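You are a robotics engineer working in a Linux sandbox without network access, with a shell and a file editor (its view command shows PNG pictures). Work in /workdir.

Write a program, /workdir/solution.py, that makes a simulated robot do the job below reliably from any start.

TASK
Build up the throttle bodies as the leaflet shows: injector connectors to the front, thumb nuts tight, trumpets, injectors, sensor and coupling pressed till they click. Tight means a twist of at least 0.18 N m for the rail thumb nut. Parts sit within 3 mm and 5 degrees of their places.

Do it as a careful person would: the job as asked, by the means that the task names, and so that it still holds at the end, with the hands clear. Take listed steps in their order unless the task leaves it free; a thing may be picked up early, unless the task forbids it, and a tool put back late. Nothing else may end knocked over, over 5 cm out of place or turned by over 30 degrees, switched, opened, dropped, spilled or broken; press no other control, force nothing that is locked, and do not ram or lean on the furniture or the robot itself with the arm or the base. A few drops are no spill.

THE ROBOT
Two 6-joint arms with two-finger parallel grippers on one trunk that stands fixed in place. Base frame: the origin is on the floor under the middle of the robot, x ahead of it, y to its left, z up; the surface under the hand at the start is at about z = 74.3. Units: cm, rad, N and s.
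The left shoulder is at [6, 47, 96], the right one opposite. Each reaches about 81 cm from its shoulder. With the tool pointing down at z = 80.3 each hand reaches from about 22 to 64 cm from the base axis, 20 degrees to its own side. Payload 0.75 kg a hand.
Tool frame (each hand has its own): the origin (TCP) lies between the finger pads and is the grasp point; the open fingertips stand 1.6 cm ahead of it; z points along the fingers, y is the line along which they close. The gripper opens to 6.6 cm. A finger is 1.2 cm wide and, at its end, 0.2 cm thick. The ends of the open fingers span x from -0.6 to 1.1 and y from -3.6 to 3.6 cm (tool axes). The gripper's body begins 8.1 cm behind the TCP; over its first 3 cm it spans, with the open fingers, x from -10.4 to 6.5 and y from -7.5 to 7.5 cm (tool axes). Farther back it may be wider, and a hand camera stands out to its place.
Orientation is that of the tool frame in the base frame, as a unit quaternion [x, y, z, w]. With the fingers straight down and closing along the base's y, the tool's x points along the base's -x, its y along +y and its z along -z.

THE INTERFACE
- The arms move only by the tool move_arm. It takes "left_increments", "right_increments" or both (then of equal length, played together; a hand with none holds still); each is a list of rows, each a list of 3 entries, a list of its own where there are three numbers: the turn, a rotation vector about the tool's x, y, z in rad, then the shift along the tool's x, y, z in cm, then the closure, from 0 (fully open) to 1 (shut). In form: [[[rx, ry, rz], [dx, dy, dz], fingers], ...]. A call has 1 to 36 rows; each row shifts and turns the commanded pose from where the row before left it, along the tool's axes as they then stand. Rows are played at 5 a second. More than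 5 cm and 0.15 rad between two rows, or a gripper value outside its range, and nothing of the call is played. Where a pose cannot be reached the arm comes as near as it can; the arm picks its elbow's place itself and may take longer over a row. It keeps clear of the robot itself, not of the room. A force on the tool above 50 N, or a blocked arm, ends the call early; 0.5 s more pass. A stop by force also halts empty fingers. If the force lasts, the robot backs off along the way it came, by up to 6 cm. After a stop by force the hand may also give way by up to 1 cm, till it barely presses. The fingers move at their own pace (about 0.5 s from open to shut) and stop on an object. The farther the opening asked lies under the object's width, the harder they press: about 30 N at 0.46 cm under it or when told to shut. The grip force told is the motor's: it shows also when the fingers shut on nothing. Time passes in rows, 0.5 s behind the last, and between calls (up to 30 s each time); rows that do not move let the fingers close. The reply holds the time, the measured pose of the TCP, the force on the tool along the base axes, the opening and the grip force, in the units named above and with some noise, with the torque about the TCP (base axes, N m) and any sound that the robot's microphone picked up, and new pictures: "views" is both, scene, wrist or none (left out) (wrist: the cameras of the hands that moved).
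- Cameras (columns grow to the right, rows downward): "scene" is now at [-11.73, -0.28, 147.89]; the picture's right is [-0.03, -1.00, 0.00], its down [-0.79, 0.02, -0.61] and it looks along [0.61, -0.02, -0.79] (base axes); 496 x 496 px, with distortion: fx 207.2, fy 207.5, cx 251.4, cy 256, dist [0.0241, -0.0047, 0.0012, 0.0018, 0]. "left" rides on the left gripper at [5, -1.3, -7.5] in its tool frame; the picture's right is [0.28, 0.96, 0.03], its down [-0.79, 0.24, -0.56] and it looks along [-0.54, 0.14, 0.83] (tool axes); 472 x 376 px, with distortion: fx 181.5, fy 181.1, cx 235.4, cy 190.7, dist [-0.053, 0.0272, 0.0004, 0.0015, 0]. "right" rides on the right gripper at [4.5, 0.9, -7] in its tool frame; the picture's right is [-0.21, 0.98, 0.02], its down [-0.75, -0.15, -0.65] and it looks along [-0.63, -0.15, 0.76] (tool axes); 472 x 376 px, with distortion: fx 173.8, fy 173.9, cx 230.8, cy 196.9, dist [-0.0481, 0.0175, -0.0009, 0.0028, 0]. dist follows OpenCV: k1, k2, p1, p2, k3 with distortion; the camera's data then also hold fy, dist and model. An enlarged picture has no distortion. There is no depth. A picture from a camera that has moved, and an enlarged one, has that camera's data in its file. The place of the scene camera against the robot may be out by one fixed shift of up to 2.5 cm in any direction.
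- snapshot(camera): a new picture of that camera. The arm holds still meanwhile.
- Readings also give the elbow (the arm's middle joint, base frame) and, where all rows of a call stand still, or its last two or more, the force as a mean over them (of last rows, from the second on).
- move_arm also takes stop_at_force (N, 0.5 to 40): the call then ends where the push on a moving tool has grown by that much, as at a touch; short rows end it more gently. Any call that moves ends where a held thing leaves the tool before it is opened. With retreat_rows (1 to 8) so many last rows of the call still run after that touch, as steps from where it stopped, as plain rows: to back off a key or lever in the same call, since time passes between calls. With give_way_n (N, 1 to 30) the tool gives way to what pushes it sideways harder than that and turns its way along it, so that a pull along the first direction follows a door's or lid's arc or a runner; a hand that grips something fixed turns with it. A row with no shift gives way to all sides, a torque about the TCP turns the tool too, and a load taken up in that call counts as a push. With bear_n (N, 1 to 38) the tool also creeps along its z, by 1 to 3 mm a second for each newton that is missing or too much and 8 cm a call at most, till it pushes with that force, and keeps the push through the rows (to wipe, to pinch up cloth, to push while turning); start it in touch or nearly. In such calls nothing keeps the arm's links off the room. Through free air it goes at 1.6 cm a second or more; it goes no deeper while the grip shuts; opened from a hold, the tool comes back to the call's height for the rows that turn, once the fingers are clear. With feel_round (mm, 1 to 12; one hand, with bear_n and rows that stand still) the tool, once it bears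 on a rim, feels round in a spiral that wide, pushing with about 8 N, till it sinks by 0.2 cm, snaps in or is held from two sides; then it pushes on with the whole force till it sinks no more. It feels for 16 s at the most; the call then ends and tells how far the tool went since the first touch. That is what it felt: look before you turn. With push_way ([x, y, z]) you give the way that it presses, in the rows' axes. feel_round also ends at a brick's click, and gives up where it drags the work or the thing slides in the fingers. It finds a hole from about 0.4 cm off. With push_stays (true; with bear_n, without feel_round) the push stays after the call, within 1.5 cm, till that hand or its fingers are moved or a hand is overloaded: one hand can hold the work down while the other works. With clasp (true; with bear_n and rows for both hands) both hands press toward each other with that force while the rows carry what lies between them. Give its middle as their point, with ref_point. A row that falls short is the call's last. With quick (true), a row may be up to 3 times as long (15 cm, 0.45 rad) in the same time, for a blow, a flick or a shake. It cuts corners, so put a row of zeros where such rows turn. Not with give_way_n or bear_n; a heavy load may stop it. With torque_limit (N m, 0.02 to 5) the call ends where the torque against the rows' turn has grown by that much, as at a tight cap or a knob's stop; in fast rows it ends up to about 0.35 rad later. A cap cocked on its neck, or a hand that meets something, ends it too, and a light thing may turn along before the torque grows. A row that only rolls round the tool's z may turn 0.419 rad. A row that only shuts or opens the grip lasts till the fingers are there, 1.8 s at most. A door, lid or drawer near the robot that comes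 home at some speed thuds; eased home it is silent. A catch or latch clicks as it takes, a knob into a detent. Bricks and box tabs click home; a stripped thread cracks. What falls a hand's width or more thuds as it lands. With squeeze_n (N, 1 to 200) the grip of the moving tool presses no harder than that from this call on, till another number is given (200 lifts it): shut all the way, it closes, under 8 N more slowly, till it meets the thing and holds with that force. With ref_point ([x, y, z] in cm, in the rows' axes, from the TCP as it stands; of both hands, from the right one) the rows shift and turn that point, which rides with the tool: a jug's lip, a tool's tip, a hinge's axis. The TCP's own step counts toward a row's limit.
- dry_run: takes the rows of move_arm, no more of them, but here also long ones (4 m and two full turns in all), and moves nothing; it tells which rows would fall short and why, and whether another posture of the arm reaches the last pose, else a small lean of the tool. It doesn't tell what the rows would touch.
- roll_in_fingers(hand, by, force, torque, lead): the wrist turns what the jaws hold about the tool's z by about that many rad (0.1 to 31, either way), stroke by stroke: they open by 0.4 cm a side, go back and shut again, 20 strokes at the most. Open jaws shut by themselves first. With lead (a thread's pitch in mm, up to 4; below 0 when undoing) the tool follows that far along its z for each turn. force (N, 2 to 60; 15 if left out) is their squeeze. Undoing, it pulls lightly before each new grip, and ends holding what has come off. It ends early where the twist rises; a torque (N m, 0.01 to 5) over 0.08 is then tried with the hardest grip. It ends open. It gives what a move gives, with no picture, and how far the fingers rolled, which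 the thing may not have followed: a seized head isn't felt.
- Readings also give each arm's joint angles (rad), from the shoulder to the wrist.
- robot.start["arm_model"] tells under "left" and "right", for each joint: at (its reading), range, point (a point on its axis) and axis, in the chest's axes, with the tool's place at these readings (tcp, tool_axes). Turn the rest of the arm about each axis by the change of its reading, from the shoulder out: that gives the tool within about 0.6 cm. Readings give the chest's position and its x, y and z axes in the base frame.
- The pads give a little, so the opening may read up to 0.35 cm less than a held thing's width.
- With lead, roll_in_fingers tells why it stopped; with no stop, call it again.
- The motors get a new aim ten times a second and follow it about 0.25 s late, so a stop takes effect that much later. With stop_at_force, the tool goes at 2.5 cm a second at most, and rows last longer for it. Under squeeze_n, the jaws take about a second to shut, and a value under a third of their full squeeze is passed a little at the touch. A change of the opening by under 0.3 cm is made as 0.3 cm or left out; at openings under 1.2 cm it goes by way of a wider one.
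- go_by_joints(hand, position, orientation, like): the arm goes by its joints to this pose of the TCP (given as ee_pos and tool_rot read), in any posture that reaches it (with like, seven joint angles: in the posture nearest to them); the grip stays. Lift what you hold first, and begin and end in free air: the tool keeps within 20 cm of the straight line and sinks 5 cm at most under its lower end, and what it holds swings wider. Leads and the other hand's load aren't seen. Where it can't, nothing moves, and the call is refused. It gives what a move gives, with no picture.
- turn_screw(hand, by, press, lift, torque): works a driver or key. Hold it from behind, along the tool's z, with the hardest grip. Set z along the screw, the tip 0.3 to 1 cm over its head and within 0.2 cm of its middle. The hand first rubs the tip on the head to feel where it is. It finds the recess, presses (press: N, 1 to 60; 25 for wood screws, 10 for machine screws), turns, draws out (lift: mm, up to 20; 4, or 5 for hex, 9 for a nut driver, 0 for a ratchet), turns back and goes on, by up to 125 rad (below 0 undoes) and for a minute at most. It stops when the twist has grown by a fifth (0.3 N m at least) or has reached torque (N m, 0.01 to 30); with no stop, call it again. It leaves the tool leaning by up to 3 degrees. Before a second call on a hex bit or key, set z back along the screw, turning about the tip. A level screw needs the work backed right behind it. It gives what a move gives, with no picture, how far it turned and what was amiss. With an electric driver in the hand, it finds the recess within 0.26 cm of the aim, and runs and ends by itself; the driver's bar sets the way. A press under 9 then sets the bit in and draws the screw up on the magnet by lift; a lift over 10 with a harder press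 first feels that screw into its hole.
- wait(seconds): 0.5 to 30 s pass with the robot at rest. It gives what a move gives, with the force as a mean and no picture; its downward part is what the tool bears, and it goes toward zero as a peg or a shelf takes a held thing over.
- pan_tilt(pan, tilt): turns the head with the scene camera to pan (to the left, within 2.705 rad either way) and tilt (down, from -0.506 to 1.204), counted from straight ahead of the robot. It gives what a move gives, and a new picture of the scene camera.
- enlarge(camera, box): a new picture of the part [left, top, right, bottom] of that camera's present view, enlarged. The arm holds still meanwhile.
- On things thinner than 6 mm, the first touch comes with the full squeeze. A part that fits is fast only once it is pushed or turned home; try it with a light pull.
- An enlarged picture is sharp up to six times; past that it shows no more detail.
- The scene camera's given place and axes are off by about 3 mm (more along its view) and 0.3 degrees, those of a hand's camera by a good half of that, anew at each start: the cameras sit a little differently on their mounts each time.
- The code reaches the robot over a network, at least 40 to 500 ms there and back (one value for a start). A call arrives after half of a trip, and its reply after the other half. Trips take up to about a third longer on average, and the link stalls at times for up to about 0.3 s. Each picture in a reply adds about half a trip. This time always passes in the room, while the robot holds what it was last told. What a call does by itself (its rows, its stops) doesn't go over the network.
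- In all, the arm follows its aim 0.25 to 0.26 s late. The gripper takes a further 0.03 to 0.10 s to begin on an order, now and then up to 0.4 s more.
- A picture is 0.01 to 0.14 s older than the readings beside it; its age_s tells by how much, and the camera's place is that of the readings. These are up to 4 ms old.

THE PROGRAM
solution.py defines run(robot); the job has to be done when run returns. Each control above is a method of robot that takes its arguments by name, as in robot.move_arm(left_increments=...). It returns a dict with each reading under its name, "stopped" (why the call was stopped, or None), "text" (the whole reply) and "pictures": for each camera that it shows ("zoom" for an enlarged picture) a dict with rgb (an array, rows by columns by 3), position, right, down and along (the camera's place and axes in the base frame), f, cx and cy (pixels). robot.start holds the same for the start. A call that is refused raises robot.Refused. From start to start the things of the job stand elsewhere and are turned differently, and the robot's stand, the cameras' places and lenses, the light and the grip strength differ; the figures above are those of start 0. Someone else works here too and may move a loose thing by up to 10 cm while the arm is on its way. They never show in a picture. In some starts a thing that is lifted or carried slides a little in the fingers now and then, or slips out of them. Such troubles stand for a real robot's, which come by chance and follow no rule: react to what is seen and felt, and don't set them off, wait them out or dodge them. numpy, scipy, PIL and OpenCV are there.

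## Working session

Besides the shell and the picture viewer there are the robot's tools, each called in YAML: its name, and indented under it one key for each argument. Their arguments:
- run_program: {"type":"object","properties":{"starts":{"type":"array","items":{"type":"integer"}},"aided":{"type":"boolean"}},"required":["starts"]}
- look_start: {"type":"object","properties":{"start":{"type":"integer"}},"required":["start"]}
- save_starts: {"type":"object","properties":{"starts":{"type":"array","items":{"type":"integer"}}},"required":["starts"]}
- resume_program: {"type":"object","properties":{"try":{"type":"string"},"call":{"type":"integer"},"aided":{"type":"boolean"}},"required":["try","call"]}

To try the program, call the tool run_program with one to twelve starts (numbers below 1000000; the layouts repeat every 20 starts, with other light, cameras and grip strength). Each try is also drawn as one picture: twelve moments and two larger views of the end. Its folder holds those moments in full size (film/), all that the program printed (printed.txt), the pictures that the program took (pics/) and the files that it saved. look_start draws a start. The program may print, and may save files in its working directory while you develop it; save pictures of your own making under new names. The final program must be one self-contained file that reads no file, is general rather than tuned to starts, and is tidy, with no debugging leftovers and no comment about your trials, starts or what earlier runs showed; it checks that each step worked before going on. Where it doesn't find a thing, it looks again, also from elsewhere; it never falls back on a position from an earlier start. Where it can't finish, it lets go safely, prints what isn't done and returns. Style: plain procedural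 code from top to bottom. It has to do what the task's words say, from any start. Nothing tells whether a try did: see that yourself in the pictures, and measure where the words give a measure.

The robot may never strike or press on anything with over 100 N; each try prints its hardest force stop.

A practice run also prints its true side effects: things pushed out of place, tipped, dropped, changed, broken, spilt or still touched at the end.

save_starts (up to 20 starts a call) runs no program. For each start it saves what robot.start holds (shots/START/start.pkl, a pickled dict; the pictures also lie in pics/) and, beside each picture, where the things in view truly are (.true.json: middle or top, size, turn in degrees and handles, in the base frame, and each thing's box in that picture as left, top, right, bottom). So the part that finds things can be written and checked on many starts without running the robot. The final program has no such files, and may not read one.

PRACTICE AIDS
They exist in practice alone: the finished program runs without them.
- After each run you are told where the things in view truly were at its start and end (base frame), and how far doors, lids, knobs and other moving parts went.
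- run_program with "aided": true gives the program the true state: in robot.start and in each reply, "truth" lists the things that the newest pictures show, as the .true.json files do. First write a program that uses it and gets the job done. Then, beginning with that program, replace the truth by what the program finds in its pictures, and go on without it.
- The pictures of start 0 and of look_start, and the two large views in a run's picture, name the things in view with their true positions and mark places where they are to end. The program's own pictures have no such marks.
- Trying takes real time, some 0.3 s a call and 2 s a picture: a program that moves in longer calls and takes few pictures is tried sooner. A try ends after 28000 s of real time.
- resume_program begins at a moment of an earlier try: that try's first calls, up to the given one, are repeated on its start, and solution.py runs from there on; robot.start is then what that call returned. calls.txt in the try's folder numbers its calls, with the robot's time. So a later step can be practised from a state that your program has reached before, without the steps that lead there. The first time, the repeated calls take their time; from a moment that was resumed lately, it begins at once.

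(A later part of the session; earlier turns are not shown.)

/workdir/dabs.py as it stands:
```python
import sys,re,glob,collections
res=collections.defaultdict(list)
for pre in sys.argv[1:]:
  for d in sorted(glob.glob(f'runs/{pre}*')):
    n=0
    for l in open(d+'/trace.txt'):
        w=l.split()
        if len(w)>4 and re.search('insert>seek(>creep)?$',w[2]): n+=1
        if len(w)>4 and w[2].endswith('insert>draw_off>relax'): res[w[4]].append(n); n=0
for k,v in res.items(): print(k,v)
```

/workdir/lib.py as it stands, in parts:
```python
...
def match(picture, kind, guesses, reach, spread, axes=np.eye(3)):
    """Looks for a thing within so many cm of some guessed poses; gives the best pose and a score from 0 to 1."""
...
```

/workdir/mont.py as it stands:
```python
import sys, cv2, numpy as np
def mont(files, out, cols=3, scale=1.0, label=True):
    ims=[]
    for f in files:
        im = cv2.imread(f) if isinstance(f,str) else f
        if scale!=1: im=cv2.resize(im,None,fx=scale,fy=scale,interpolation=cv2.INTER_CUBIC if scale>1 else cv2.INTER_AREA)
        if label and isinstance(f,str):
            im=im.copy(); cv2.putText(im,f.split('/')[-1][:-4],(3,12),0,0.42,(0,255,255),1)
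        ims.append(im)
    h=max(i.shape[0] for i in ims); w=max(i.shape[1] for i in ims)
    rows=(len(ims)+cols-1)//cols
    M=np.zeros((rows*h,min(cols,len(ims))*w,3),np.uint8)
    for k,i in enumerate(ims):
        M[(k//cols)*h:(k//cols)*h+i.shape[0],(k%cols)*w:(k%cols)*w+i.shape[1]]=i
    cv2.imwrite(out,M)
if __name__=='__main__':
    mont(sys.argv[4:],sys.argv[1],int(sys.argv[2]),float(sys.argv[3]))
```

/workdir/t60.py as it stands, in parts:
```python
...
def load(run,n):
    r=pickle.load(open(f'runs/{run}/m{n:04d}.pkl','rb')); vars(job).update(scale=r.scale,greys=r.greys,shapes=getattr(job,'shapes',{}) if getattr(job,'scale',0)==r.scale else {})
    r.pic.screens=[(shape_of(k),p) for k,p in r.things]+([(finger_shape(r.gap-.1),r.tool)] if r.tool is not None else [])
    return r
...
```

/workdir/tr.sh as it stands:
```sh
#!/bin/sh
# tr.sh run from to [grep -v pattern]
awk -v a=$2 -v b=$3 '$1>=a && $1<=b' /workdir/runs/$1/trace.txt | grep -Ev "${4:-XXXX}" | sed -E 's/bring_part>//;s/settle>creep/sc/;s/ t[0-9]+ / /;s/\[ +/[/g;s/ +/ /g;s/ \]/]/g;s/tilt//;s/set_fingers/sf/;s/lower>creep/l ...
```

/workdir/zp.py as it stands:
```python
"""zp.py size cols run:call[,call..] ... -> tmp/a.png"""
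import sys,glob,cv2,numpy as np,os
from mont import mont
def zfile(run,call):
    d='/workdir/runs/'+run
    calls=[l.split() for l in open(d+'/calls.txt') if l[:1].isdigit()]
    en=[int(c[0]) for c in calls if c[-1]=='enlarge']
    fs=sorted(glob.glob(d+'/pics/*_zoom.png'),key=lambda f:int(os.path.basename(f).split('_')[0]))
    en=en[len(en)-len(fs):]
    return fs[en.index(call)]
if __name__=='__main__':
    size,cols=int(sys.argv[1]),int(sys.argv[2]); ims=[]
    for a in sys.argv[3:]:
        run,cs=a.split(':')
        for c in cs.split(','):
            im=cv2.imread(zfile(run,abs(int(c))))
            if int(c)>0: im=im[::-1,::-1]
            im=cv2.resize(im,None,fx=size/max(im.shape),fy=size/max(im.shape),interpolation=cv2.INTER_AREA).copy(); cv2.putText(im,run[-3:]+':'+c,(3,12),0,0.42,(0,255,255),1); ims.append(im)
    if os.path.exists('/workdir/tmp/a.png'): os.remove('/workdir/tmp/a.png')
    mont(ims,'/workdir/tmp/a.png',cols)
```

```bash
cd /workdir && grep -c -i click runs/049_start265/{trace,calls,printed}.txt; grep -E "^ *(229|230|231|232)\b" runs/049_start265/calls.txt | cut -c1-250; grep -h -i "click" runs/049*/trace.txt | grep -v EVENT | sed -E 's/^[0-9]+ t[0-9]+ //; s/p\[.*F\[/F[/; s/gap.*T[-0-9.]+//; s/ +/ /g;s/bring_part>//;s/mount>//' | awk '{k=$1" "$3; f=$0; sub(/\].*/,"",f); n=split(f,a,/[ \[]+/); r[k]=r[k]" "a[n]} END{for(k in r) print k":"r[k]}'; grep -h EVENT runs/04[89]*/trace.txt | grep -i heard | sed -E 's/^[0-9]+ //' | cut -c1-100 | sort | uniq -c | sort -rn | head; sed -n '/^def play/,/^def rows_for/p' src/d_arms.py
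```

```text
runs/049_start265/trace.txt:0
runs/049_start265/calls.txt:0
runs/049_start265/printed.txt:0
229 433.6 s move_arm
230 435.1 s move_arm
231 435.5 s enlarge
232 437.2 s move_arm
    136 EVENT move_arm {'heard': 'snap'} 
      5 EVENT move_arm {'heard': 'snap', 'stops so far': '1, the hardest at 50 N'} 
      4 EVENT move_arm {'heard': 'snap', 'stops so far': 1} 
      1 EVENT move_arm {'heard': 'thud, thud'} 
      1 EVENT move_arm {'heard': 'pop'} 
def play(rows, **options):
    """Plays the rows of one hand or both, and listens for a part that clicks home or pops off."""
    count = max(map(len, rows.values()))
    rows = {hand: [[[0] * 3, [0] * 3, job.arms[hand].closure]] * (count - len(rows[hand])) + rows[hand] for hand in rows}
    for first in range(0, count, 36):
        job.reply = job.robot.move_arm(**{hand + '_increments': rows[hand][first:first + 36] for hand in rows},
                                       **options)
        heard = str(job.reply.get('heard'))
        job.fastened = 'pop' not in heard and (job.fastened or 'snap' in heard or 'click' in heard)
        if job.reply['stopped'] or 'out of reach' in job.reply['text']:
            for hand in rows:
                job.arms[hand].aim = read_joints(hand)
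            raise Trouble(f"a move was stopped: {job.reply['stopped'] or 'out of reach'}")


def command(hand, aims, pace=3.5, **options):
    play({hand: rows_for(hand, aims, pace)}, **options)


def lag_scale(hand, joints):
    """Sag and friction grow with a joint's load."""
    return 1 + abs(gravity_load(hand, joints))


def aims_for(hand, path):
    """Aims that lie ahead of a path of joint readings by what each joint has lately lagged in that direction."""
    arm = job.arms[hand]
    aims, last, arm.run = [], read_joints(hand), np.zeros(6)
    for joints in path:
        change = joints - last
        arm.run = np.where(change * arm.run > 0, arm.run + change, change)
        ways = np.where(abs(arm.run) > 0.002, arm.run > 0, arm.ways)
        if (ways != arm.ways)[1:3].any():
            aims.append(last + arm.lags[ways, range(6)] * lag_scale(hand, last))
        aims.append(joints + arm.lags[ways, range(6)] * lag_scale(hand, joints))
        last, arm.ways = joints, ways
    return aims


def follow(hand, path, pace=3.5, **options):
    """Moves through joint readings in free air, and learns from how far the joints lag at the end."""
    arm, aims = job.arms[hand], aims_for(hand, path)
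    command(hand, aims + aims[-1:], pace, **options)
    surprise = (arm.aim - read_joints(hand)) / lag_scale(hand, path[-1]) - arm.lags[arm.ways, range(6)]
    arm.lags[arm.ways, range(6)] += (abs(arm.run) > 0.015) * 0.3 * np.clip(surprise, -0.002, 0.002)
    arm.friction = abs(job.reply[hand + '_contact_force'][2])


def touching(hand):
    return job.reply[hand + '_contact_force'][2] > job.arms[hand].friction + 5


def relax(*hands):
    """Takes the strain off the arms."""
    rows = {}
    for hand in hands:
        arm, joints = job.arms[hand], read_joints(hand)
        rows[hand] = rows_for(hand, np.linspace(arm.aim, joints + arm.lags.mean(0) * lag_scale(hand, joints), 3), 4)
    play(rows)


def glide(hand, pose, pace=1.0, **options):
    """Moves the tool along a straight line."""
    start = tool_pose(hand)
    step = step_of(pose @ inverse(start), start[:3, 3])
    count = int(max(norm(step[:3]) / pace, norm(step[3:]) / 0.1)) + 1
    path = [joints_for(hand, nudge(step * (k + 1) / count, start[:3, 3]) @ start) for k in range(count)]
    follow(hand, np.clip(path, LOWEST - 0.1, HIGHEST + 0.02), **options)


def fine_step(hand, joints, point, error):
    """The joint step that moves a point of the tool by an error while the elbow, which sticks, stays as it is."""
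    weights = np.array([1, 1, 1, 2, 2, 2])
    slopes = jacobian(hand, joints, point) * weights[:, None] * (1, 1, 0, 1, 1, 1)
    return np.linalg.lstsq(slopes, error * weights, rcond=None)[0]


def backed_off(hand, pose, offset):
    """The pose at this offset from which fine steps lead to the given one."""
    joints = joints_for(hand, pose)
    return true_pose(hand, joints + fine_step(hand, joints, FINGERTIP, np.r_[offset, 0, 0, 0]), job.errors[hand])


def pose_error(hand, pose, point):
    tool = tool_pose(hand)
    return step_of(pose @ inverse(tool), apply(tool, point))


def creep(hand, pose, point=FINGERTIP, **options):
    """One fine step toward a pose. The shoulder's play is taken up where it turns round; a small rise is left out."""
    arm, joints, error = job.arms[hand], read_joints(hand), pose_error(hand, pose, point)
    error[2] *= not 0 < error[2] < 0.25
    step, start = fine_step(hand, joints, point, error), arm.aim.copy()
    way = int(step[1] > 0)
    if abs(step[1]) > 0.001 and way != arm.ways[1]:
        start[1] = joints[1] + (0.9 * arm.lags[way, 1] + 0.1 * arm.lags[1 - way, 1]) * lag_scale(hand, joints)[1]
        arm.ways[1] = way
    count = int(norm(error[:3]) / 0.7) + 1
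    command(hand, [start + step * min(k / count, 1) for k in range(count + 2)], **options)


def settle(hand, pose, point=FINGERTIP, within=0.05, slack=0.12):
    """Creeps until a point of the tool is within so many cm of its place sideways, and no higher than the slack."""
    for _ in range(8):
        error = pose_error(hand, pose, point)
        if touching(hand) or norm(error[:2]) < within and -slack < error[2] < slack + 0.25:
            break
        creep(hand, pose, point)


def set_fingers(hand, gap, **options):
    job.arms[hand].closure = float(np.clip(1 - gap / OPEN, 0, 1))
    command(hand, [job.arms[hand].aim] * 2, **options)


def roll(hand, angle, step=0.4, **options):
    """Rolls the wrist alone."""
    count = int(abs(angle) / step) + 1
    job.arms[hand].aim = job.arms[hand].aim + (0, 0, 0, 0, 0, angle)
    play({hand: [[[0, 0, angle / count * (k < count)], [0, 0, 0], job.arms[hand].closure] for k in range(count + 2)]},
         **options)


def anchor(hand):
    """In free air: gives the motors a known aim, from which the rows then count."""
    arm, joints = job.arms[hand], read_joints(hand)
    aim = joints + arm.lags.mean(0) * lag_scale(hand, joints)
    pose = forward_kinematics(hand, aim)[0]
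    job.reply = job.robot.go_by_joints(hand=hand, position=pose[:3, 3].tolist(), like=job.reply[hand + '_joint angles'],
                                       orientation=Rotation.from_matrix(pose[:3, :3]).as_quat().tolist())
    arm.aim = aim


def pointing(way, lean=0.0, roll=0.0):
    """The tool's axes with the fingers leaning from straight down toward a bearing."""
    return turn(z=way) @ turn(y=np.pi - lean) @ turn(z=roll)


def rest_pose(hand):
    way = np.sign(SHOULDERS[hand][1]) * 20 * DEG
    return shift(*SHOULDERS[hand]) @ turn(z=way) @ shift(x=33, z=6) @ pointing(0)


def set_up(robot):
    """Starts the job's records, with each hand camera's lens and how it shows the bare table."""
    vars(job).clear()
    vars(job).update(robot=robot, reply=robot.start, scale=0.97, table=74.3, shapes={}, lenses={}, greys={}, arms={},
                     things=[], bank=None, fastened=False, shaken=False,
                     errors={'scene': np.zeros(3), 'left': np.zeros(22), 'right': np.zeros(22)})
    for hand in HANDS:
        job.lenses[hand] = robot.start['pictures'].get(hand) or robot.snapshot(camera=hand)['pictures'][hand]
        job.greys[hand] = np.median(job.lenses[hand]['rgb'][:250], (0, 1))
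        job.arms[hand] = Record(mount=inverse(read_pose(hand)) @ given_pose(job.lenses[hand]), aim=read_joints(hand),
                                closure=0.0, friction=5.0, ways=np.ones(6, int), load=None, grasp=None,
                                lags=np.array([[-2, -5.2, -3.4, -2, -1, -2], [2, -0.5, 0, 2, 1, 2]]) / 1000)


def clear_view():
    """Swings the arms out of the head camera's way and turns that to the table."""
    for hand in HANDS:
        anchor(hand)
        follow(hand, [joints_for(hand, rest_pose(hand))])
    job.lenses['scene'] = job.robot.pan_tilt(pan=0, tilt=0.88)['pictures']['scene']
    job.greys['scene'] = np.median(job.lenses['scene']['rgb'][200:300, 120:380], (0, 1))
```

```bash
cd /workdir && grep -h "snap" runs/04[89]*/trace.txt | grep -v EVENT | sed -E 's/^[0-9]+ t[0-9]+ //; s/p\[.*F\[/F[/; s/gap.*T[-0-9.]+//; s/ +/ /g;s/bring_part>//;s/mount>//' | awk '{k=$1" "$3; f=$0; sub(/\].*/,"",f); n=split(f,a,/[ \[]+/); r[k]=r[k]" "a[n]} END{for(k in r) print k":"r[k]}' | cut -c1-260; sed -n '/^def zoom/,/^def colour_maps/p' src/c_vision.py | head -30; cat runs/049_start265/printed.txt | cut -c1-200 | head -5; ls runs/049_start265 | grep -v "^[mv][0-9]"
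```

```text
seek>lower>creep sensor: 12 13 8 5 10 15
push_home>press injector: 16 15 15 11 18 11 9 16 28 33 24 5 9 6 24 20 5 10 12 21 23 23 31 27 31 30 26 29 2 15 20 30 28 26 11 9 16 15 11 20 18 7 11 19 19 18 10 6 29 28 34 7 10 5 28 30 26 27 31 30 8 8 7 5 4 5
seek>lower>creep short: 7 6 9 8
insert>draw_off>relax long: -7
insert>press coupling: 23 24 31 19 17 28 29 27 25 15 26 26
insert>press sensor: 22 30 27 13 17 27 30 30 21 31 17 27 21 22 33 27 15
push_home>set_fingers -: 1
push_home>press -: 17 26 25 23 14 32 30 31 16 24 20 24 17 25 30 16 12 28 30 20 27 28 31 20 27 24 27 33 23 24 18 24 17 14 15 10
push_home>lower>creep -: 10 17
def zoom(camera, point=None, radius=None, window=None):
    """An enlarged picture of the ball round a point, or of a window of the camera's view."""
    lens = job.lenses[camera]
    if window is None:
        given = given_pose(lens) if camera == 'scene' else read_pose(camera) @ job.arms[camera].mount
        ray = apply(inverse(camera_pose(camera, given, job.errors[camera])), point)
        depth, size = max(ray[2], 1.0), np.array(lens['rgb'].shape[1::-1])
        half = size / 2 * np.clip(2 * lens['f'] * radius * norm(ray) / depth ** 2 / size[1], 1 / 6, 1)
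        flat = ray[:2] / depth
        middle = (lens['cx'], lens['cy']) + lens['f'] * flat * (1 + lens.get('dist', [0])[0] * min(flat @ flat, 1))
        middle = np.clip(middle, half, size - half)
        window = np.r_[middle - half, middle + half]
    shot = job.robot.enlarge(camera=camera, box=[float(v) for v in window])['pictures']['zoom']
    given = given_pose(shot)
    return Record(camera=camera, rgb=shot['rgb'], f=shot['f'], middle=np.array([shot['cx'], shot['cy']]), given=given,
                  pose=camera_pose(camera, given, job.errors[camera]), maps={}, screens=[])


def project(picture, points):
    rays = apply(inverse(picture.pose), points)
    return picture.middle + picture.f * rays[..., :2] / np.maximum(rays[..., 2:], 1e-3)


def sight(picture, pixels):
    """The world directions of pixels."""
    flat = (np.asarray(pixels) - picture.middle) / picture.f
    return unit(flat @ picture.pose[:3, :2].T + picture.pose[:3, 2])


def at_height(picture, pixels, height):
FAILED 0 sensor
done 606 real 1398 cpu 55
calls.txt
film
film.png
log.pkl
pics
printed.txt
solution.py
trace.txt
```

```bash
cd /workdir && cat > solution.py <<'E'
def run(robot):
    print('S', robot.start.get('heard'), robot.start['left_ee_pos'])
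    r = robot.enlarge(camera='left', box=[100,100,300,260])
    print([k for k in r], r['text'][:300])
    for dz in (0, -0.5,-0.5,-0.5,-0.5,-0.5):
        r = robot.move_arm(left_increments=[[[0,0,0],[0,0,dz],1],[[0,0,0],[0,0,0],1]])
        print(r['left_ee_pos'], r['left_contact_force'], r.get('heard'))
E
```

```text
(no output)
```

resume_program:
  try: "049_start265"
  call: 230

```text
start 265: the program ran to its end; ended at 444 s after 7 calls; force stops 0; side effects: tb sensor is still touched; picture: runs/050_start265/film.png
truly, at the start (base frame, cm): trumpet seal ring middle [61.6, -19.0, 75.1]; trumpet seal ring middle [64.2, -34.8, 75.1]; trumpet seal ring middle [26.6, -36.1, 75.1]; fuel rail middle [29.7, 32.7, 76.3], turned -99.0 degrees; short intake trumpet middle [51.1, -48.5, 76.6], turned 68.0 degrees; green injector middle [56.0, 28.0, 77.9], turned -90.0 degrees; long intake trumpet middle [53.7, -29.4, 77.7], turned 101.0 degrees; green injector middle [56.0, 23.4, 77.9], turned -90.0 degrees; short intake trumpet middle [56.7, -38.5, 76.6], turned 77.0 degrees; green injector middle [56.0, 18.9, 77.9], turned -90.0 degrees; air pressure sensor middle [56.5, 32.6, 77.3], turned -90.0 degrees; fuel coupling middle [34.1, 12.2, 76.4], turned 98.0 degrees; rail thumb nut middle [48.7, 27.9, 75.4], turned 77.0 degrees; rail thumb nut middle [38.3, 24.7, 75.4], turned 91.0 degrees; throttle body bank middle [48.7, -5.1, 79.7], turned -126.0 degrees
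truly, at the end (base frame, cm): trumpet seal ring middle [61.6, -19.0, 75.1]; trumpet seal ring middle [64.2, -34.8, 75.1]; trumpet seal ring middle [26.6, -36.1, 75.1]; fuel rail middle [29.7, 32.7, 76.3], turned -99.0 degrees; short intake trumpet middle [51.1, -48.5, 76.6], turned 68.0 degrees; green injector middle [56.0, 28.0, 77.9], turned -90.0 degrees; long intake trumpet middle [53.7, -29.4, 77.7], turned 101.0 degrees; green injector middle [56.0, 23.4, 77.9], turned -90.0 degrees; short intake trumpet middle [56.7, -38.5, 76.6], turned 77.0 degrees; green injector middle [56.0, 18.9, 77.9], turned -90.0 degrees; air pressure sensor middle [33.7, 7.6, 79.0], turned -30.0 degrees; fuel coupling middle [36.1, 18.3, 76.4], turned 98.0 degrees; rail thumb nut middle [48.7, 27.9, 75.4], turned 77.0 degrees; rail thumb nut middle [38.3, 24.7, 75.4], turned 91.0 degrees; throttle body bank middle [30.8, -5.0, 79.7], turned -90.0 degrees
S None [34.62, 7.52, 80.42]
['stopped', 'text', '2.35 times; it has an f, cx and cy of its own', 'pictures'] 2.35 times; it has an f, cx and cy of its own
[34.61, 7.53, 80.33] [-0.8, 1.7, 12.4] None
[34.61, 7.54, 80.33] [-0.2, 2.9, 11.1] None
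[34.6, 7.55, 80.34] [0.9, 0.0, 5.4] None
[34.47, 7.59, 80.35] [1.6, -0.8, -1.9] None
[34.13, 7.68, 80.39] [-0.7, -1.0, -6.9] None
[33.91, 7.79, 80.39] [-1.1, -2.2, -7.2] None
```

```bash
cd /workdir && grep MARK runs/049_start266/trace.txt | tr '\n' ' '; grep -n "thud" runs/049*/trace.txt | grep -v EVENT | cut -c1-150; ./tr.sh 049_start266 372 440 'sc |survey|bank_in' | cut -c1-125 | head -50
```

```text
49 MARK -2 185 MARK -1 233 MARK 0 289 MARK 1 513 MARK 2 1109 MARK 3 runs/049_start266/trace.txt:338:399 t695 put_down>draw_off>set_fingers l - p[-64.33   8.95  -0.58] tilt[32.1 18.8] yaw30.4 F[-1  0 -1] gap2.43 g0.0 T-
372 seek>sc l injector p[0.43 -3.37 3.86] [-1.7 -0.8] yaw-0.3 F[3 -8 -3] gap1.34 g33.0 T-0.07 
373 seek>lo l injector p[0.23 -3.43 3.69] [-1.3 -0.3] yaw-0.5 F[-1 0 1] gap1.34 g32.4 T-0.04 
374 seek>lo l injector p[-0.05 -3.31 3.14] [-0.7 -0.5] yaw0.5 F[-2 4 4] gap1.34 g33.2 T0.07 
375 seek>lo l injector p[0.33 -3.18 3.11] [-1.8 -0.8] yaw-0.3 F[-1 3 4] gap1.34 g33.2 T0.02 
376 seek>lo l injector p[0.38 -3.09 3.11] [-1.8 -1.] yaw-0.1 F[-2 4 6] gap1.34 g33.0 T0.06 
377 insert>seek l injector p[0.36 -3.44 3.81] [-1.6 -0.6] yaw-0.3 F[1 2 -4] gap1.34 g33.2 T-0.05 
378 insert>glide l injector p[-0.12 -3.27 5.22] [-0.6 -0.1] yaw-0.2 F[0 0 -5] gap1.34 g32.7 T-0.07 
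379 SEE see_bank l bank [0.03 -0.02 0.37 0.73 0.58 0.06] q 0.51
380 SEE see_load l injector [-0.25 0.43 0.21 15.42 8.84 -0.46] q 0.75
380 PRINT Trying again: the injector has swung in the fingers
381 recover>relax l injector p[-1.4 -3.98 5.31] [15. 8.9] yaw-1.7 F[-2 4 -3] gap1.34 g32.7 T-0.05 
382 SEE see_load l injector [-0.06 -0.03 -0.01 0.42 0.67 -0.16] q 0.82
383 recover>glide l injector p[-1.43 -4.04 12.25] [15.4 9.7] yaw-2.2 F[-1 0 -6] gap1.34 g33.2 T0.0 
391 set_aside>put_down>travel l injector p[-61.08 10.92 3.14] [-58.6 -31.4] yaw122.0 F[-5 -4 3] gap1.34 g33.5 T-0.14 
392 put_down>sc l injector p[-61.05 11.08 1.6] [-58.6 -31.4] yaw121.5 F[-3 -2 4] gap1.34 g33.4 T-0.14 
393 put_down>lo l injector p[-60.98 11.08 1.19] [-58.7 -31.3] yaw121.3 F[-2 -3 3] gap1.34 g32.9 T-0.13 
394 put_down>lo l injector p[-61.09 11.12 0.92] [-58.3 -31.7] yaw121.4 F[-4 -3 3] gap1.34 g32.9 T-0.11 
395 put_down>lo l injector p[-61.15 11.15 0.61] [-58. -32.] yaw122.2 F[-2 -2 2] gap1.34 g33.2 T-0.06 
396 put_down>lo l injector p[-60.96 10.94 0.16] [-58.3 -31.7] yaw121.5 F[-4 -3 2] gap1.34 g32.6 T-0.05 
397 put_down>lo l injector p[-60.96 11.14 -0.17] [-58.3 -31.7] yaw122.1 F[-4 -2 3] gap1.34 g33.6 T-0.12 
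398 put_down>draw_off>relax l injector p[-60.97 11.1 -0.19] [-58.3 -31.7] yaw122.2 F[0 0 -2] gap1.34 g33.1 T-0.05 
399 EVENT move_arm {'heard': 'thud, thud'} 
399 put_down>draw_off>sf l - p[-64.33 8.95 -0.58] [32.1 18.8] yaw30.4 F[-1 0 -1] gap2.43 g0.0 T-0.02 thud, thud
400 put_down>draw_off>creep l - p[-65.36 8.18 2.41] [32.3 17.9] yaw30.8 F[-1 -3 -3] gap2.43 g0.1 T0.13 
405 SEE still_there s injector [0.2 -0.19 0. 0. 0. -0.06] q 0.23
406 pick>grip>travel l - p[-8.12 25.09 9.14] [14.8 23.1] yaw-124.2 F[4 -4 2] gap4.54 g0.0 T-0.02 
407 SEE see_loose l injector [-0.36 0.33 -0.24 0.1 0.24 -1.83] q 0.76
408 grip>sc l - p[-8.11 25.23 6.78] [15.6 22.3] yaw-125.5 F[-11 10 2] gap2.43 g0.0 T0.01 
409 grip>sc l - p[-7.89 25.61 7.09] [16.2 23.3] yaw-126.2 F[2 -2 -3] gap2.43 g0.0 T-0.03 
410 grip>sc l - p[-7.49 26.01 5.75] [17.2 23.7] yaw-126.2 F[-11 9 1] gap2.43 g0.0 T0.0 
411 grip>sc l - p[-7.22 26.35 4.9] [18.1 24.5] yaw-126.0 F[1 0 3] gap2.43 g0.1 T-0.02 
412 grip>sc l - p[-7.41 26.38 4.45] [17.6 24.6] yaw-125.9 F[2 -2 2] gap2.43 g0.2 T0.0 
413 pick>grip>sf l - p[-7.5 26.2 4.04] [17.1 24.] yaw-126.3 F[-10 8 4] gap0.99 g33.4 T-0.01 
414 pick>creep l injector p[-7.74 26.13 2.33] [-0.1 -0.] yaw-5.3 F[11 -10 -3] gap0.7 g32.7 T0.02 
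415 SEE see_load l injector [0.33 0.28 -0.08 4.36 8.53 -34.06] q 0.5
416 SEE see_load l injector [-0.13 0.6 0.14 4.21 18.01 -28.92] q 0.42
417 insert>travel l injector p[-0.16 -2.98 5.16] [0. -0.7] yaw-119.7 F[2 -2 2] gap0.7 g33.5 T-0.18 
418 SEE see_bank l bank [-0.63 -0.09 0.38 -0.03 0.69 -0.3] q 0.66
419 SEE see_load l injector [-0.23 -0.15 -0.03 -2.59 4.13 -7.82] q 0.77
419 PRINT Trying again: the injector has swung in the fingers
420 recover>relax l injector p[-0.11 -2.79 4.79] [-2.5 2.8] yaw-127.4 F[-1 0 -1] gap0.7 g32.9 T0.03 
421 SEE see_load l injector [0.02 -0.01 -0.03 0.34 0.34 -0.37] q 0.8
422 recover>glide l injector p[-0.17 -2.75 12.1] [-2. 3.] yaw-127.6 F[-1 0 -4] gap0.7 g32.9 T0.15 
431 insert>travel l injector p[0.07 -3. 5.23] [0.4 -0.5] yaw-149.9 F[2 -2 2] gap0.7 g33.0 T-0.12 
432 SEE see_bank l bank [-0.53 -0.03 0.38 -0.2 0.86 -0.48] q 0.62
433 SEE see_load l injector [0.02 -0.03 0.03 -0.54 -0.12 0.18] q 0.8
434 seek>sc l injector p[-0.02 -3.12 3.87] [0.1 -0.2] yaw-149.7 F[1 -3 3] gap0.7 g33.2 T0.15 
435 seek>lo l injector p[-0.1 -3.41 3.47] [-0.4 0.4] yaw-150.1 F[3 -3 3] gap0.7 g32.6 T-0.13 
436 seek>lo l injector p[0. -3.26 3.19] [-0.2 0.2] yaw-149.7 F[-2 4 6] gap0.7 g32.8 T-0.17 
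437 seek>lo l injector p[0.06 -3.21 3.18] [-0.3 0.] yaw-149.6 F[-2 4 8] gap0.7 g33.4 T-0.19 
```

```bash
cd /workdir && python3 dabs.py 049; cat > db.py <<'E'
import sys,re,numpy as np
# per dab: settled xy -> xy just before contact -> end
run,a,b=sys.argv[1],int(sys.argv[2]),int(sys.argv[3]); seq=[]
def flush():
    if seq: print(seq[0][0],' '.join(f"{x:.2f},{y:.2f},{z:.2f}|{f}" for _,x,y,z,f in seq)); seq.clear()
last=None
for l in open(f'runs/{run}/trace.txt'):
    n=int(l.split()[0])
    if not a<=n<=b: continue
    m=re.match(r'(\d+) t\d+ (\S+) (\w) .*? p\[(.*?)\] tilt\[(.*?)\] yaw(\S+) F\[(.*?)\]',l)
    if m and 'lower' in m[2]:
        if not seq and last: seq.append(last)
        seq.append((n,*map(float,m[4].split()),m[7].split()[2]))
    else:
        flush()
        if m: last=(n,*map(float,m[4].split()),m[7].split()[2])
        elif 'see_' in l or 'SITS' in l or 'PRINT' in l: print(re.sub(' +',' ',l.strip())[:110])
E
python3 db.py 049_start266 289 381; grep MARK runs/049_start274/trace.txt | head -4 | tr '\n' ' '; python3 db.py 049_start274 245 345
```

```text
sensor [0, 0, 4, 0, 1, 1, 0, 1, 1, 0, 1, 0]
injector [0, 0, 0, 0, 0, 0, 1, 0, 0, 0, 0, 0, 0, 0, 10, 0, 0, 0, 0, 0, 0, 0, 1, 0, 0, 10, 0, 5, 0, 2, 0, 0, 0, 0, 0, 0, 0, 0, 0, 0]
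rail [0, 0, 0, 8, 0, 0, 3, 3, 2, 0, 0, 0, 2, 0]
nut [1, 0, 0, 0, 0, 0, 0, 0, 2, 0, 0, 0, 0, 2]
coupling [0, 0, 0, 0, 0, 0, 0]
short [0, 0, 0, 0, 3, 0, 0, 0, 0, 0, 0, 0, 0, 0]
long [0, 0, 0, 0, 0, 0, 0, 0]
289 SITS injector [ 6.93 -3.2 2.34] [-0.3 0.6] 0.2
296 SEE see_loose l injector [-0.33 0.28 -0.34 0.37 0.42 -0.51] q 0.65
306 SEE see_load l injector [ 0.03 -0.13 0.03 -0.25 0.67 -0.95] q 0.77
308 SEE see_bank l bank [-0.77 0.01 0.35 0.68 0.26 0.01] q 0.5
309 SEE see_load l injector [ 0.01 0.03 -0.01 0.29 -0.09 0.13] q 0.81
312 -0.05,-3.22,3.78|3 -0.05,-3.28,3.40|3 0.03,-3.26,3.17|4 0.14,-3.24,3.16|7 0.27,-3.16,3.15|9
322 -0.03,-3.15,3.94|2 -0.36,-2.96,3.47|1 -0.29,-3.18,3.17|3 0.11,-3.16,3.16|4 0.26,-3.07,3.13|8
328 0.06,-3.13,3.97|0 0.11,-3.06,3.99|2 0.00,-3.26,3.38|2 0.26,-3.19,3.19|3 0.31,-3.10,3.17|5 0.28,-3.14,3.15|6
336 -0.21,-3.08,3.84|-3 -0.44,-3.00,3.52|2 -0.16,-2.95,3.15|3 -0.02,-2.83,3.17|4 0.07,-2.84,3.13|9
343 0.01,-3.31,3.86|2 0.25,-3.51,3.55|2 0.11,-3.46,3.18|2 0.16,-3.37,3.15|6 0.17,-3.34,3.16|8
350 0.13,-2.88,3.68|-4 0.03,-2.72,3.54|2 0.02,-2.80,3.25|1 0.14,-2.83,3.15|3 0.17,-2.83,3.15|8
359 -0.28,-3.19,3.93|2 -0.16,-3.43,3.61|3 -0.25,-3.35,3.17|2 -0.17,-3.23,3.13|3 -0.04,-2.85,3.13|4
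372 0.43,-3.37,3.86|-3 0.23,-3.43,3.69|1 -0.05,-3.31,3.14|4 0.33,-3.18,3.11|4 0.38,-3.09,3.11|6
379 SEE see_bank l bank [ 0.03 -0.02 0.37 0.73 0.58 0.06] q 0.51
380 SEE see_load l injector [-0.25 0.43 0.21 15.42 8.84 -0.46] q 0.75
380 PRINT Trying again: the injector has swung in the fingers
53 MARK -2 185 MARK -1 222 MARK 0 401 MARK 1 245 7.36,-3.40,3.64|3 7.56,-3.60,3.47|4 7.62,-3.46,3.48|5 7.61,-3.36,3.47|7
251 7.22,-3.42,4.17|1 7.29,-3.35,4.19|2 7.34,-3.51,3.83|0 7.23,-3.20,3.55|2 7.28,-3.24,3.48|4 7.43,-3.17,3.49|5
261 7.49,-3.34,4.12|2 7.54,-3.33,3.96|3 7.42,-3.38,3.57|3 7.39,-3.36,3.47|4 7.62,-3.28,3.45|7 7.68,-3.25,3.45|8
269 7.13,-3.28,3.97|-4 6.98,-3.29,3.66|2 7.25,-3.01,3.49|2 7.36,-3.06,3.46|4 7.38,-3.09,3.46|7
278 7.30,-3.51,4.06|1 7.27,-3.50,3.74|2 7.32,-3.42,3.46|2 7.51,-3.34,3.48|5 7.56,-3.36,3.48|4
285 7.37,-3.19,4.21|1 7.38,-3.18,3.90|1 7.45,-3.12,3.69|2 7.56,-3.09,3.47|2 7.67,-3.05,3.45|4 7.68,-3.04,3.45|5
291 7.14,-3.39,4.00|-4 7.06,-3.41,3.84|1 7.07,-3.74,3.48|2 7.26,-3.59,3.46|5 7.38,-3.52,3.45|6
299 7.55,-3.41,4.14|2 7.62,-3.45,3.97|3 7.55,-3.59,3.57|2 7.60,-3.57,3.47|5 7.78,-3.52,3.44|7 7.81,-3.50,3.43|8
307 SEE see_bank l bank [ 0.03 -0.04 0.57 0.46 -1.41 -0.26] q 0.7
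308 SEE see_load l injector [-0.15 0.34 0.12 14.26 6.43 -1.1 ] q 0.73
308 PRINT Trying again: the injector has swung in the fingers
310 SEE see_load l injector [ 0.02 -0. 0.02 0.03 0.13 -0.17] q 0.76
321 SEE see_bank l bank [-0.22 -0.76 0.43 0.21 0.44 -0.02] q 0.73
322 SEE see_load l injector [-0.03 0.05 -0.02 -0.52 0.26 -0.26] q 0.75
327 7.34,-3.38,3.92|-4 7.17,-3.43,3.49|2 7.42,-3.34,3.49|7 7.65,-3.29,3.47|8
333 7.26,-3.36,4.06|2 7.36,-3.52,3.78|2 7.27,-3.48,3.49|6 7.44,-3.26,3.49|6 7.45,-3.26,3.49|8
```

```bash
cd /workdir && cat > db2.py <<'E'
import sys,re,glob,pickle,numpy as np,lib
kind=sys.argv[1]
for d in sorted(glob.glob('runs/%s*'%sys.argv[2])):
    sc=pickle.load(open(d+'/log.pkl','rb'))['states']['-2'][1]['scale']; seq=[];out=[];last=None
    for l in open(d+'/trace.txt'):
        m=re.match(r'(\d+) t\d+ (\S+) (\w) '+kind+r'.*? p\[(.*?)\] tilt\[(.*?)\] yaw(\S+) F\[(.*?)\]',l)
        if m and 'seek>lower' in m[2]:
            if not seq: seq.append(last)
            seq.append(np.array(list(map(float,m[4].split())))/sc)
        else:
            if seq:
                z=np.array(seq)[:,2]-2.4; k=np.argmax(z<1.3); x,y=seq[k][:2]; x=(x+3.75)%7.5-3.75; ok=z[-1]<.8
                out.append(f"{'+' if ok else 'F'}({x:.2f},{y+3.4:.2f})"+''.join(f's{z[i+1]:.1f}' for i in range(len(z)-1) if ok and z[i]-z[i+1]<.05)); seq=[]
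            if m: last=np.array(list(map(float,m[4].split())))/sc
    print(d[-3:],' '.join(out).replace('0.','.')[:230])
E
python3 db2.py injector 049
```

```text
260 +(.02,.01) +(-.07,.10) +(-.13,.06)
261 +(.08,-.09)s1.1 +(-.03,.01)s1.0 +(.24,-.01) F(.03,-.19) +(-.15,-.01)
263 +(.09,-.22) +(.14,-.04) +(.00,-.05)
264 +(-.03,-.07) +(.01,-.01)s1.8 +(.04,.01)
265 
266 +(-.01,-.10)s1.3 F(-.05,-.17) F(-.32,-.06) F(.00,-.14) F(-.17,.19) F(.12,-.36) F(.02,.36) F(-.27,-.24) F(-.05,-.20) F(.00,-.14) F(-.14,-.18) +(.27,.26) +(.12,-.13)s1.8
269 +(.00,-.03)s2.0 +(.10,.06) +(-.10,-.07) +(-.17,-.00)
271 +(.19,-.04) +(.04,-.01) F(.03,-.08) +(-.34,-.23) +(.05,-.05) +(.08,.03)
274 F(.21,-.27) F(-.13,.14) F(.07,-.05) F(-.11,.33) F(-.04,-.09) F(.21,.25) F(-.29,-.41) F(.20,-.26) F(-.19,-.10) F(-.09,-.15) +(.09,.15)s1.1 +(.07,-.15) F(-.09,.05) F(-.24,-.21) F(.19,-.19) F(-.14,.18) F(.13,-.23) +(.04,.12) +(-.01,-
275 +(-.15,.01) +(-.04,-.02) +(.11,-.06)
278 +(-.13,-.00) +(.11,-.07) +(.02,-.01) +(-.02,.05)
279 +(-.12,.00)s1.1 +(.17,.10)s1.0 +(-.12,-.08)
```

```bash
cd /workdir && sed -e 's/seq.append(np.array(list(map(float,m\[4\].split())))\/sc)/seq.append(np.r_[np.array(list(map(float,m[4].split())))\/sc,(float(m[6])+90)%180-90])/; s/last=np.array(list(map(float,m\[4\].split())))\/sc/last=np.r_[np.array(list(map(float,m[4].split())))\/sc,(float(m[6])+90)%180-90]/; s/z=np.array(seq)\[:,2\]-2.4.*/z=np.array(seq)[:,2]-6.8; k=np.argmax(z<3.65); x,y,_,w=seq[k]/; s/out.append(f".*; seq=\[\]/out.append(f"{z[-1]:.1f}({x:.2f},{y+3.4:.2f},{w:.1f})"); seq=[]/' db2.py > db3.py; python3 db3.py rail 049; ./tr.sh 049_start274 1140 1160 'xx' | cut -c1-125
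```

```text
260 2.5(-.17,.20,.1)
261 -.1(-.03,.12,-.1)
263 2.0(-.02,.17,.0) 3.7(.10,.08,.1) 3.3(.11,.04,.2) 3.0(-.03,.07,.1) 2.7(-.17,.12,.0) 2.4(-.02,.10,.0) 2.1(-.02,.06,.0) 1.8(-.02,.08,.0) 1.3(-.03,.07,.0) 1.0(-.01,.06,.2) .6(-.01,.05,.2) .2(-.02,.04,.1) -.1(-.05,.04,.1) -.4(.00,.05,.
264 4.2(-.01,.04,-.1) 3.6(-.05,-.01,.0) 2.8(.26,.08,1.0) 3.6(-.20,.22,.3) 3.6(.01,-.17,.0) 3.6(.10,.24,1.3) 3.6(-.13,.05,-.5) 3.7(.31,-.02,1.1) .0(.01,.20,.4)
265 
266 
269 -.2(-.14,.08,-.2)
271 2.1(-.05,.08,.0) 3.9(-.05,.02,.2) 3.8(-.05,.02,.2) 3.5(-.01,-.01,-.5) 3.3(-.01,-.01,-.2) 2.9(.14,.08,.2) 2.8(.16,.11,.2) 2.7(.15,.11,.2) 2.5(.14,.07,.1) 3.8(-.22,-.19,-.2) 3.6(-.12,.13,-.5) 3.4(-.09,.08,-.5) 3.3(.08,.09,-.5) 3.3(.
274 3.1(-.08,.03,-.2) 3.1(-.17,-.05,-.4) 2.2(.07,-.05,.7) -.4(-.07,.20,.1)
275 2.3(.06,.24,.4) -.1(-.20,.14,.4)
278 3.2(.21,.05,.1) 3.2(-.08,-.11,-.3) 2.2(.18,.21,.6)
279 -.1(.04,.08,.0)
1140 push_home>sc r - p[-7.35 1.89 10.92] [-2.1 1.3] yaw-26.8 F[-6 -11 -1] gap4.09 g0.1 T-0.04 
1141 push_home>sc r - p[-7.28 2.12 10.92] [-2.5 0.7] yaw-27.5 F[2 4 -2] gap4.09 g0.0 T-0.03 
1142 push_home>sc r - p[-7.31 2.23 11.07] [-2.8 1.] yaw-27.5 F[0 0 -4] gap4.09 g0.0 T0.01 
1143 push_home>sc r - p[-7.54 2.25 11.59] [-3.3 1.7] yaw-27.4 F[2 3 -3] gap4.09 g0.0 T-0.02 
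1144 push_home>sc r - p[-7.52 2.09 11.36] [-3. 1.5] yaw-26.8 F[-1 -1 2] gap4.09 g0.0 T-0.01 
1145 push_home>lo r - p[-7.45 2.02 11.08] [-2.6 1.6] yaw-26.8 F[0 1 2] gap4.09 g0.1 T-0.02 
1146 push_home>lo r - p[-7.44 1.96 10.83] [-2.8 0.8] yaw-27.1 F[1 2 4] gap4.09 g0.0 T0.05 
1147 push_home>lo r - p[-7.47 1.98 10.81] [-2.9 0.9] yaw-27.4 F[-6 -9 6] gap4.12 g0.8 T0.01 
1148 push_home>lo r - p[-7.54 2.01 10.82] [-2.8 1.2] yaw-27.4 F[-7 -10 10] gap4.12 g0.5 T0.0 
1149 push_home>press r - p[-7.61 1.96 10.71] [-2.8 1.1] yaw-27.4 F[-5 -5 14] gap4.09 g0.3 T0.02 
1150 push_home>press r - p[-7.6 1.93 10.7] [-2.7 1.2] yaw-27.4 F[-6 -7 18] gap4.09 g0.0 T-0.01 
1151 push_home>press r - p[-7.64 1.92 10.69] [-3. 1.] yaw-27.2 F[-3 -1 26] gap4.09 g0.1 T0.01 
1152 push_home>press r - p[-7.68 1.9 10.68] [-3.1 0.9] yaw-27.1 F[-1 2 32] gap4.06 g0.1 T0.08 
1153 push_home>press r - p[-7.67 1.88 10.67] [-2.9 1.] yaw-27.1 F[-3 -1 33] gap4.06 g0.1 T0.12 
1154 push_home>press r - p[-7.68 1.84 10.67] [-2.8 1.3] yaw-27.1 F[-2 1 40] gap4.06 g0.2 T0.1 
1155 EVENT move_arm {'stops so far': '1, the hardest at 50 N', 'stopped in row 3 (right hand)': 'the force on the tool passed
1155 push_home>press r - p[-7.78 1.82 10.78] [-3. 1.2] yaw-27.1 F[0 3 47] gap4.03 g0.1 T-0.01 
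1155 PRINT Trying again: a move was stopped: stopped in row 3 (right hand): the force on the tool passed its limit at 50 N (t
1156 EVENT go_by_joints {'stops so far': '1, the hardest at 50 N'} 
1157 EVENT move_arm {'stops so far': '1, the hardest at 50 N'} 
1157 recover>relax r - p[-7.83 1.85 10.84] [-3.3 1.2] yaw-27.1 F[3 6 -2] gap4.09 g0.1 T-0.01 
1158 EVENT move_arm {'stops so far': '1, the hardest at 50 N'} 
1158 recover>sf r - p[-7.86 1.84 10.92] [-3.5 1.2] yaw-27.2 F[5 11 -1] gap5.61 g0.2 T0.01 
1159 EVENT move_arm {'stops so far': '1, the hardest at 50 N'} 
1159 recover>glide r - p[-7.91 1.95 17.44] [-4.6 1.8] yaw-26.9 F[-1 0 -5] gap5.61 g0.0 T-0.03 
1160 EVENT go_by_joints {'stops so far': '1, the hardest at 50 N'} 
```

```bash
cd /workdir && python3 db.py 049_start274 1085 1260 | grep -v "see_bank\|see_loose" | cut -c1-170 | head -30; grep -h "SITS.*trumpet" runs/049*/trace.txt | sed -E 's/.*\[(.*)\] \[(.*)\].*/\1 \2/' | awk '{printf "%.2f/%.0f ", $3, sqrt($4*$4+$5*$5)}'
```

```text
1092 SEE see_load r short trumpet [ 0.02 0.02 0.17 -0.15 0.89 0.08] q 0.75
1096 SEE see_load r short trumpet [ 0.06 0.02 -0.12 0.27 0.16 -0.03] q 0.78
1097 -7.27,2.16,8.39|2 -7.36,2.04,7.95|2 -7.42,2.02,7.61|1 -7.41,2.09,7.17|0 -7.36,2.16,6.97|2 -7.45,2.18,6.96|4 -7.45,2.18,6.95|8
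1104 SEE see_load r short trumpet [-0.03 -0.01 0.04 -0.18 0.08 -0.01] q 0.71
1113 SITS short trumpet [-7.41 2.2 7.41] [0.7 1.3] -179.7
1115 -7.33,2.32,11.50|1 -7.23,2.33,11.33|2 -7.35,2.26,10.96|1 -7.35,2.24,10.93|5 -7.27,2.29,10.92|10
1138 SITS short trumpet [-7.45 2.07 6.99] [0.2 0.8] -179.4
1144 -7.52,2.09,11.36|2 -7.45,2.02,11.08|2 -7.44,1.96,10.83|4 -7.47,1.98,10.81|6 -7.54,2.01,10.82|10
1155 PRINT Trying again: a move was stopped: stopped in row 3 (right hand): the force on the tool passed its l
1169 SITS short trumpet [-7.4 2.22 7.37] [0.7 1.2] -179.6
1174 -7.32,2.28,11.79|-2 -7.32,2.33,11.78|3
1174 -7.32,2.28,11.79|-2 -7.50,2.20,11.24|0
1174 -7.32,2.28,11.79|-2 -7.32,2.33,11.05|2
1174 -7.32,2.28,11.79|-2 -7.28,2.28,10.89|4
1174 -7.32,2.28,11.79|-2 -7.27,2.29,10.88|6
1174 -7.32,2.28,11.79|-2 -7.27,2.30,10.86|10
1200 SITS short trumpet [-7.46 2.07 7.06] [-0.1 1.1] -179.3
1205 -7.45,2.14,11.46|-2 -7.42,2.17,11.02|2
1205 -7.45,2.14,11.46|-2 -7.64,2.10,10.90|4
1205 -7.45,2.14,11.46|-2 -7.64,2.09,10.86|6
1205 -7.45,2.14,11.46|-2 -7.61,2.07,10.86|7
1228 SITS short trumpet [-7.35 2.24 7.06] [0.4 1.2] -179.5
1234 -7.36,2.31,11.42|-4 -7.20,2.34,11.25|1
1234 -7.36,2.31,11.42|-4 -7.35,2.08,10.89|1
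1234 -7.36,2.31,11.42|-4 -7.31,2.13,10.87|4
1234 -7.36,2.31,11.42|-4 -7.06,2.30,10.87|8
1256 SITS short trumpet [-7.51 2.08 7.03] [-0.2 1. ] -179.3
1257 -7.47,2.11,11.74|2 -7.53,2.09,11.35|3
1257 -7.47,2.11,11.74|2 -7.53,2.09,11.04|3
7.36/2 7.43/3 7.10/2 6.84/1 7.01/1 7.08/1 7.14/1 6.99/2 6.68/1 7.56/1 6.99/1 6.86/2 7.41/1 6.99/1 7.37/1 7.06/1 7.06/1 7.03/1 7.37/1 7.04/1 7.03/1 6.78/1 7.04/1 6.78/2 6.89/2 7.34/1 7.45/1 7.05/1 
```

```bash
cd /workdir && grep MARK runs/049_start274/trace.txt | tail -5 | tr '\n' ' '; awk '$1>=1100 && $1<=1426' runs/049_start274/trace.txt | grep -E "press|snap|MARK" | grep -v EVENT | awk '{f=$0; sub(/.*F\[/,"",f); sub(/\].*/,"",f); n=split(f,a," "); if($1!=p+1) printf "\n%s:",$1; printf " %s%s",a[n],($0~/snap/?"SNAP":""); p=$1}'; python3 zp.py 300 4 049_start274:1113,1138,1228,1256
```

```text
995 MARK 9 1078 MARK 10 1322 MARK 11 1378 MARK 12 1424 MARK 13 
1120: 13 17 21 23 26 33 35 42 48 14
1149: 14 18 26 32 33 40 47
1181: 14 18 22 25 32 34 37 38 41 48 8
1210: 11 15 20 23 26 35 36 37 48 12
1239: 13 17 20 24 31 34 39 44 11
1262: 13 15 18 22 30 29 32 38 40 43 7
1290: 11 16 20 24 32 35 36 43 12
1314: 13 16 19 26 33SNAP 13
1322: 11
1372: 15 18 23SNAP 12
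1378: 12
1417: 17 19 22 24SNAP 12
1424: 13
```

View /workdir/tmp/a.png

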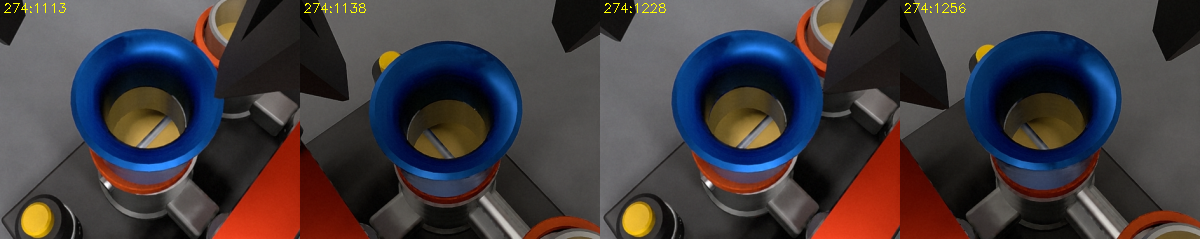

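```bash
cd /workdir && grep -l "'pop'" runs/04[89]*/trace.txt; for n in 1125 1128 1153 1185 1189 1215 1218 1244 1246 1267 1271 1295 1297 1314 1317 1318 1319 1373 1374 1419 1420; do ./tr.sh 049_start274 $n $n EVENT; done | cut -c1-120;  grep "SITS" runs/049_start274/trace.txt | tail -4
```

```text
runs/049_start271/trace.txt
1125 push_home>press l - p[-7.13 2.04 10.75] [1.6 1.3] yaw-149.6 F[-3 3 33] gap4.06 g0.1 T-0.03 
1128 push_home>press l - p[-7.11 2.02 10.72] [1.7 1.3] yaw-149.5 F[-1 -3 48] gap4.06 g0.1 T-0.07 
1153 push_home>press r - p[-7.67 1.88 10.67] [-2.9 1.] yaw-27.1 F[-3 -1 33] gap4.06 g0.1 T0.12 
1185 push_home>press l - p[-7.17 2.19 10.67] [1.4 0.9] yaw-150.1 F[-1 0 32] gap4.03 g0.1 T-0.06 
1189 push_home>press l - p[-7.14 2.13 10.65] [1.4 0.7] yaw-150.0 F[-5 7 41] gap3.99 g0.2 T-0.05 
1215 push_home>press r - p[-7.63 1.87 10.67] [-2.6 1.1] yaw-27.0 F[-3 -1 35] gap4.03 g0.1 T0.0 
1218 push_home>press r - p[-7.65 1.84 10.66] [-2.7 1.] yaw-27.0 F[1 7 48] gap4.03 g0.0 T0.01 
1244 push_home>press l - p[-6.86 2.04 10.68] [2.6 1.6] yaw-149.9 F[-4 1 34] gap4.16 g0.6 T-0.08 
1246 push_home>press l - p[-6.84 2.01 10.66] [2.7 1.2] yaw-150.0 F[-2 -4 44] gap4.12 g0.0 T-0.04 
1267 push_home>press r - p[-7.75 1.96 10.65] [-3.2 1.2] yaw-27.5 F[-3 -4 29] gap4.03 g0.1 T-0.01 
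1271 push_home>press r - p[-7.8 1.93 10.67] [-3.3 1.2] yaw-27.6 F[-2 -2 43] gap3.99 g0.0 T-0.05 
1295 push_home>press l - p[-6.99 2.09 10.7] [2. 1.5] yaw-149.6 F[-2 -3 35] gap4.12 g0.3 T-0.07 
1297 push_home>press l - p[-6.97 2.04 10.67] [2.1 1.4] yaw-149.6 F[-2 -2 43] gap4.12 g0.0 T-0.08 
1314 push_home>press r - p[-7.75 2.05 10.68] [-3.3 1.3] yaw-27.4 F[-4 -6 13] gap3.99 g0.1 T-0.04 
1317 push_home>press r - p[-7.81 2.04 10.65] [-3.4 0.8] yaw-27.4 F[0 2 26] gap3.99 g0.0 T-0.03 
1318 push_home>press r - p[-7.83 2.18 10.66] [-3.7 1.1] yaw-27.5 F[3 5 33] gap4.03 g0.0 T0.01 snap
1319 push_home>press r - p[-7.63 2.21 10.69] [-3.1 1.2] yaw-27.5 F[1 3 13] gap4.09 g0.0 T-0.03 
1373 push_home>press r - p[-0.29 2.21 12.72] [-0.4 -0.3] yaw-30.9 F[-3 -4 18] gap3.96 g0.0 T-0.03 
1374 push_home>press r - p[-0.2 2.17 12.6] [-0.7 -0.3] yaw-30.9 F[-3 -4 23] gap3.89 g0.0 T0.01 snap
1419 push_home>press r - p[7.22 2.26 10.49] [-0.5 0.9] yaw-37.0 F[1 2 22] gap4.06 g0.2 T-0.01 
1420 push_home>press r - p[7.23 2.27 10.42] [-0.5 0.9] yaw-37.1 F[1 0 24] gap4.06 g0.1 T-0.02 snap
1281 SITS short trumpet [-7.42  2.22  7.37] [0.9 1.1] -179.7
1307 SITS short trumpet [-7.48  2.09  7.04] [-0.   0.8] -179.4
1360 SITS long trumpet [-0.12  2.01  7.03] [-0.3  1.1] 120.0
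1409 SITS short trumpet [7.4  2.14 6.78] [-0.5  0.2] 149.9
```

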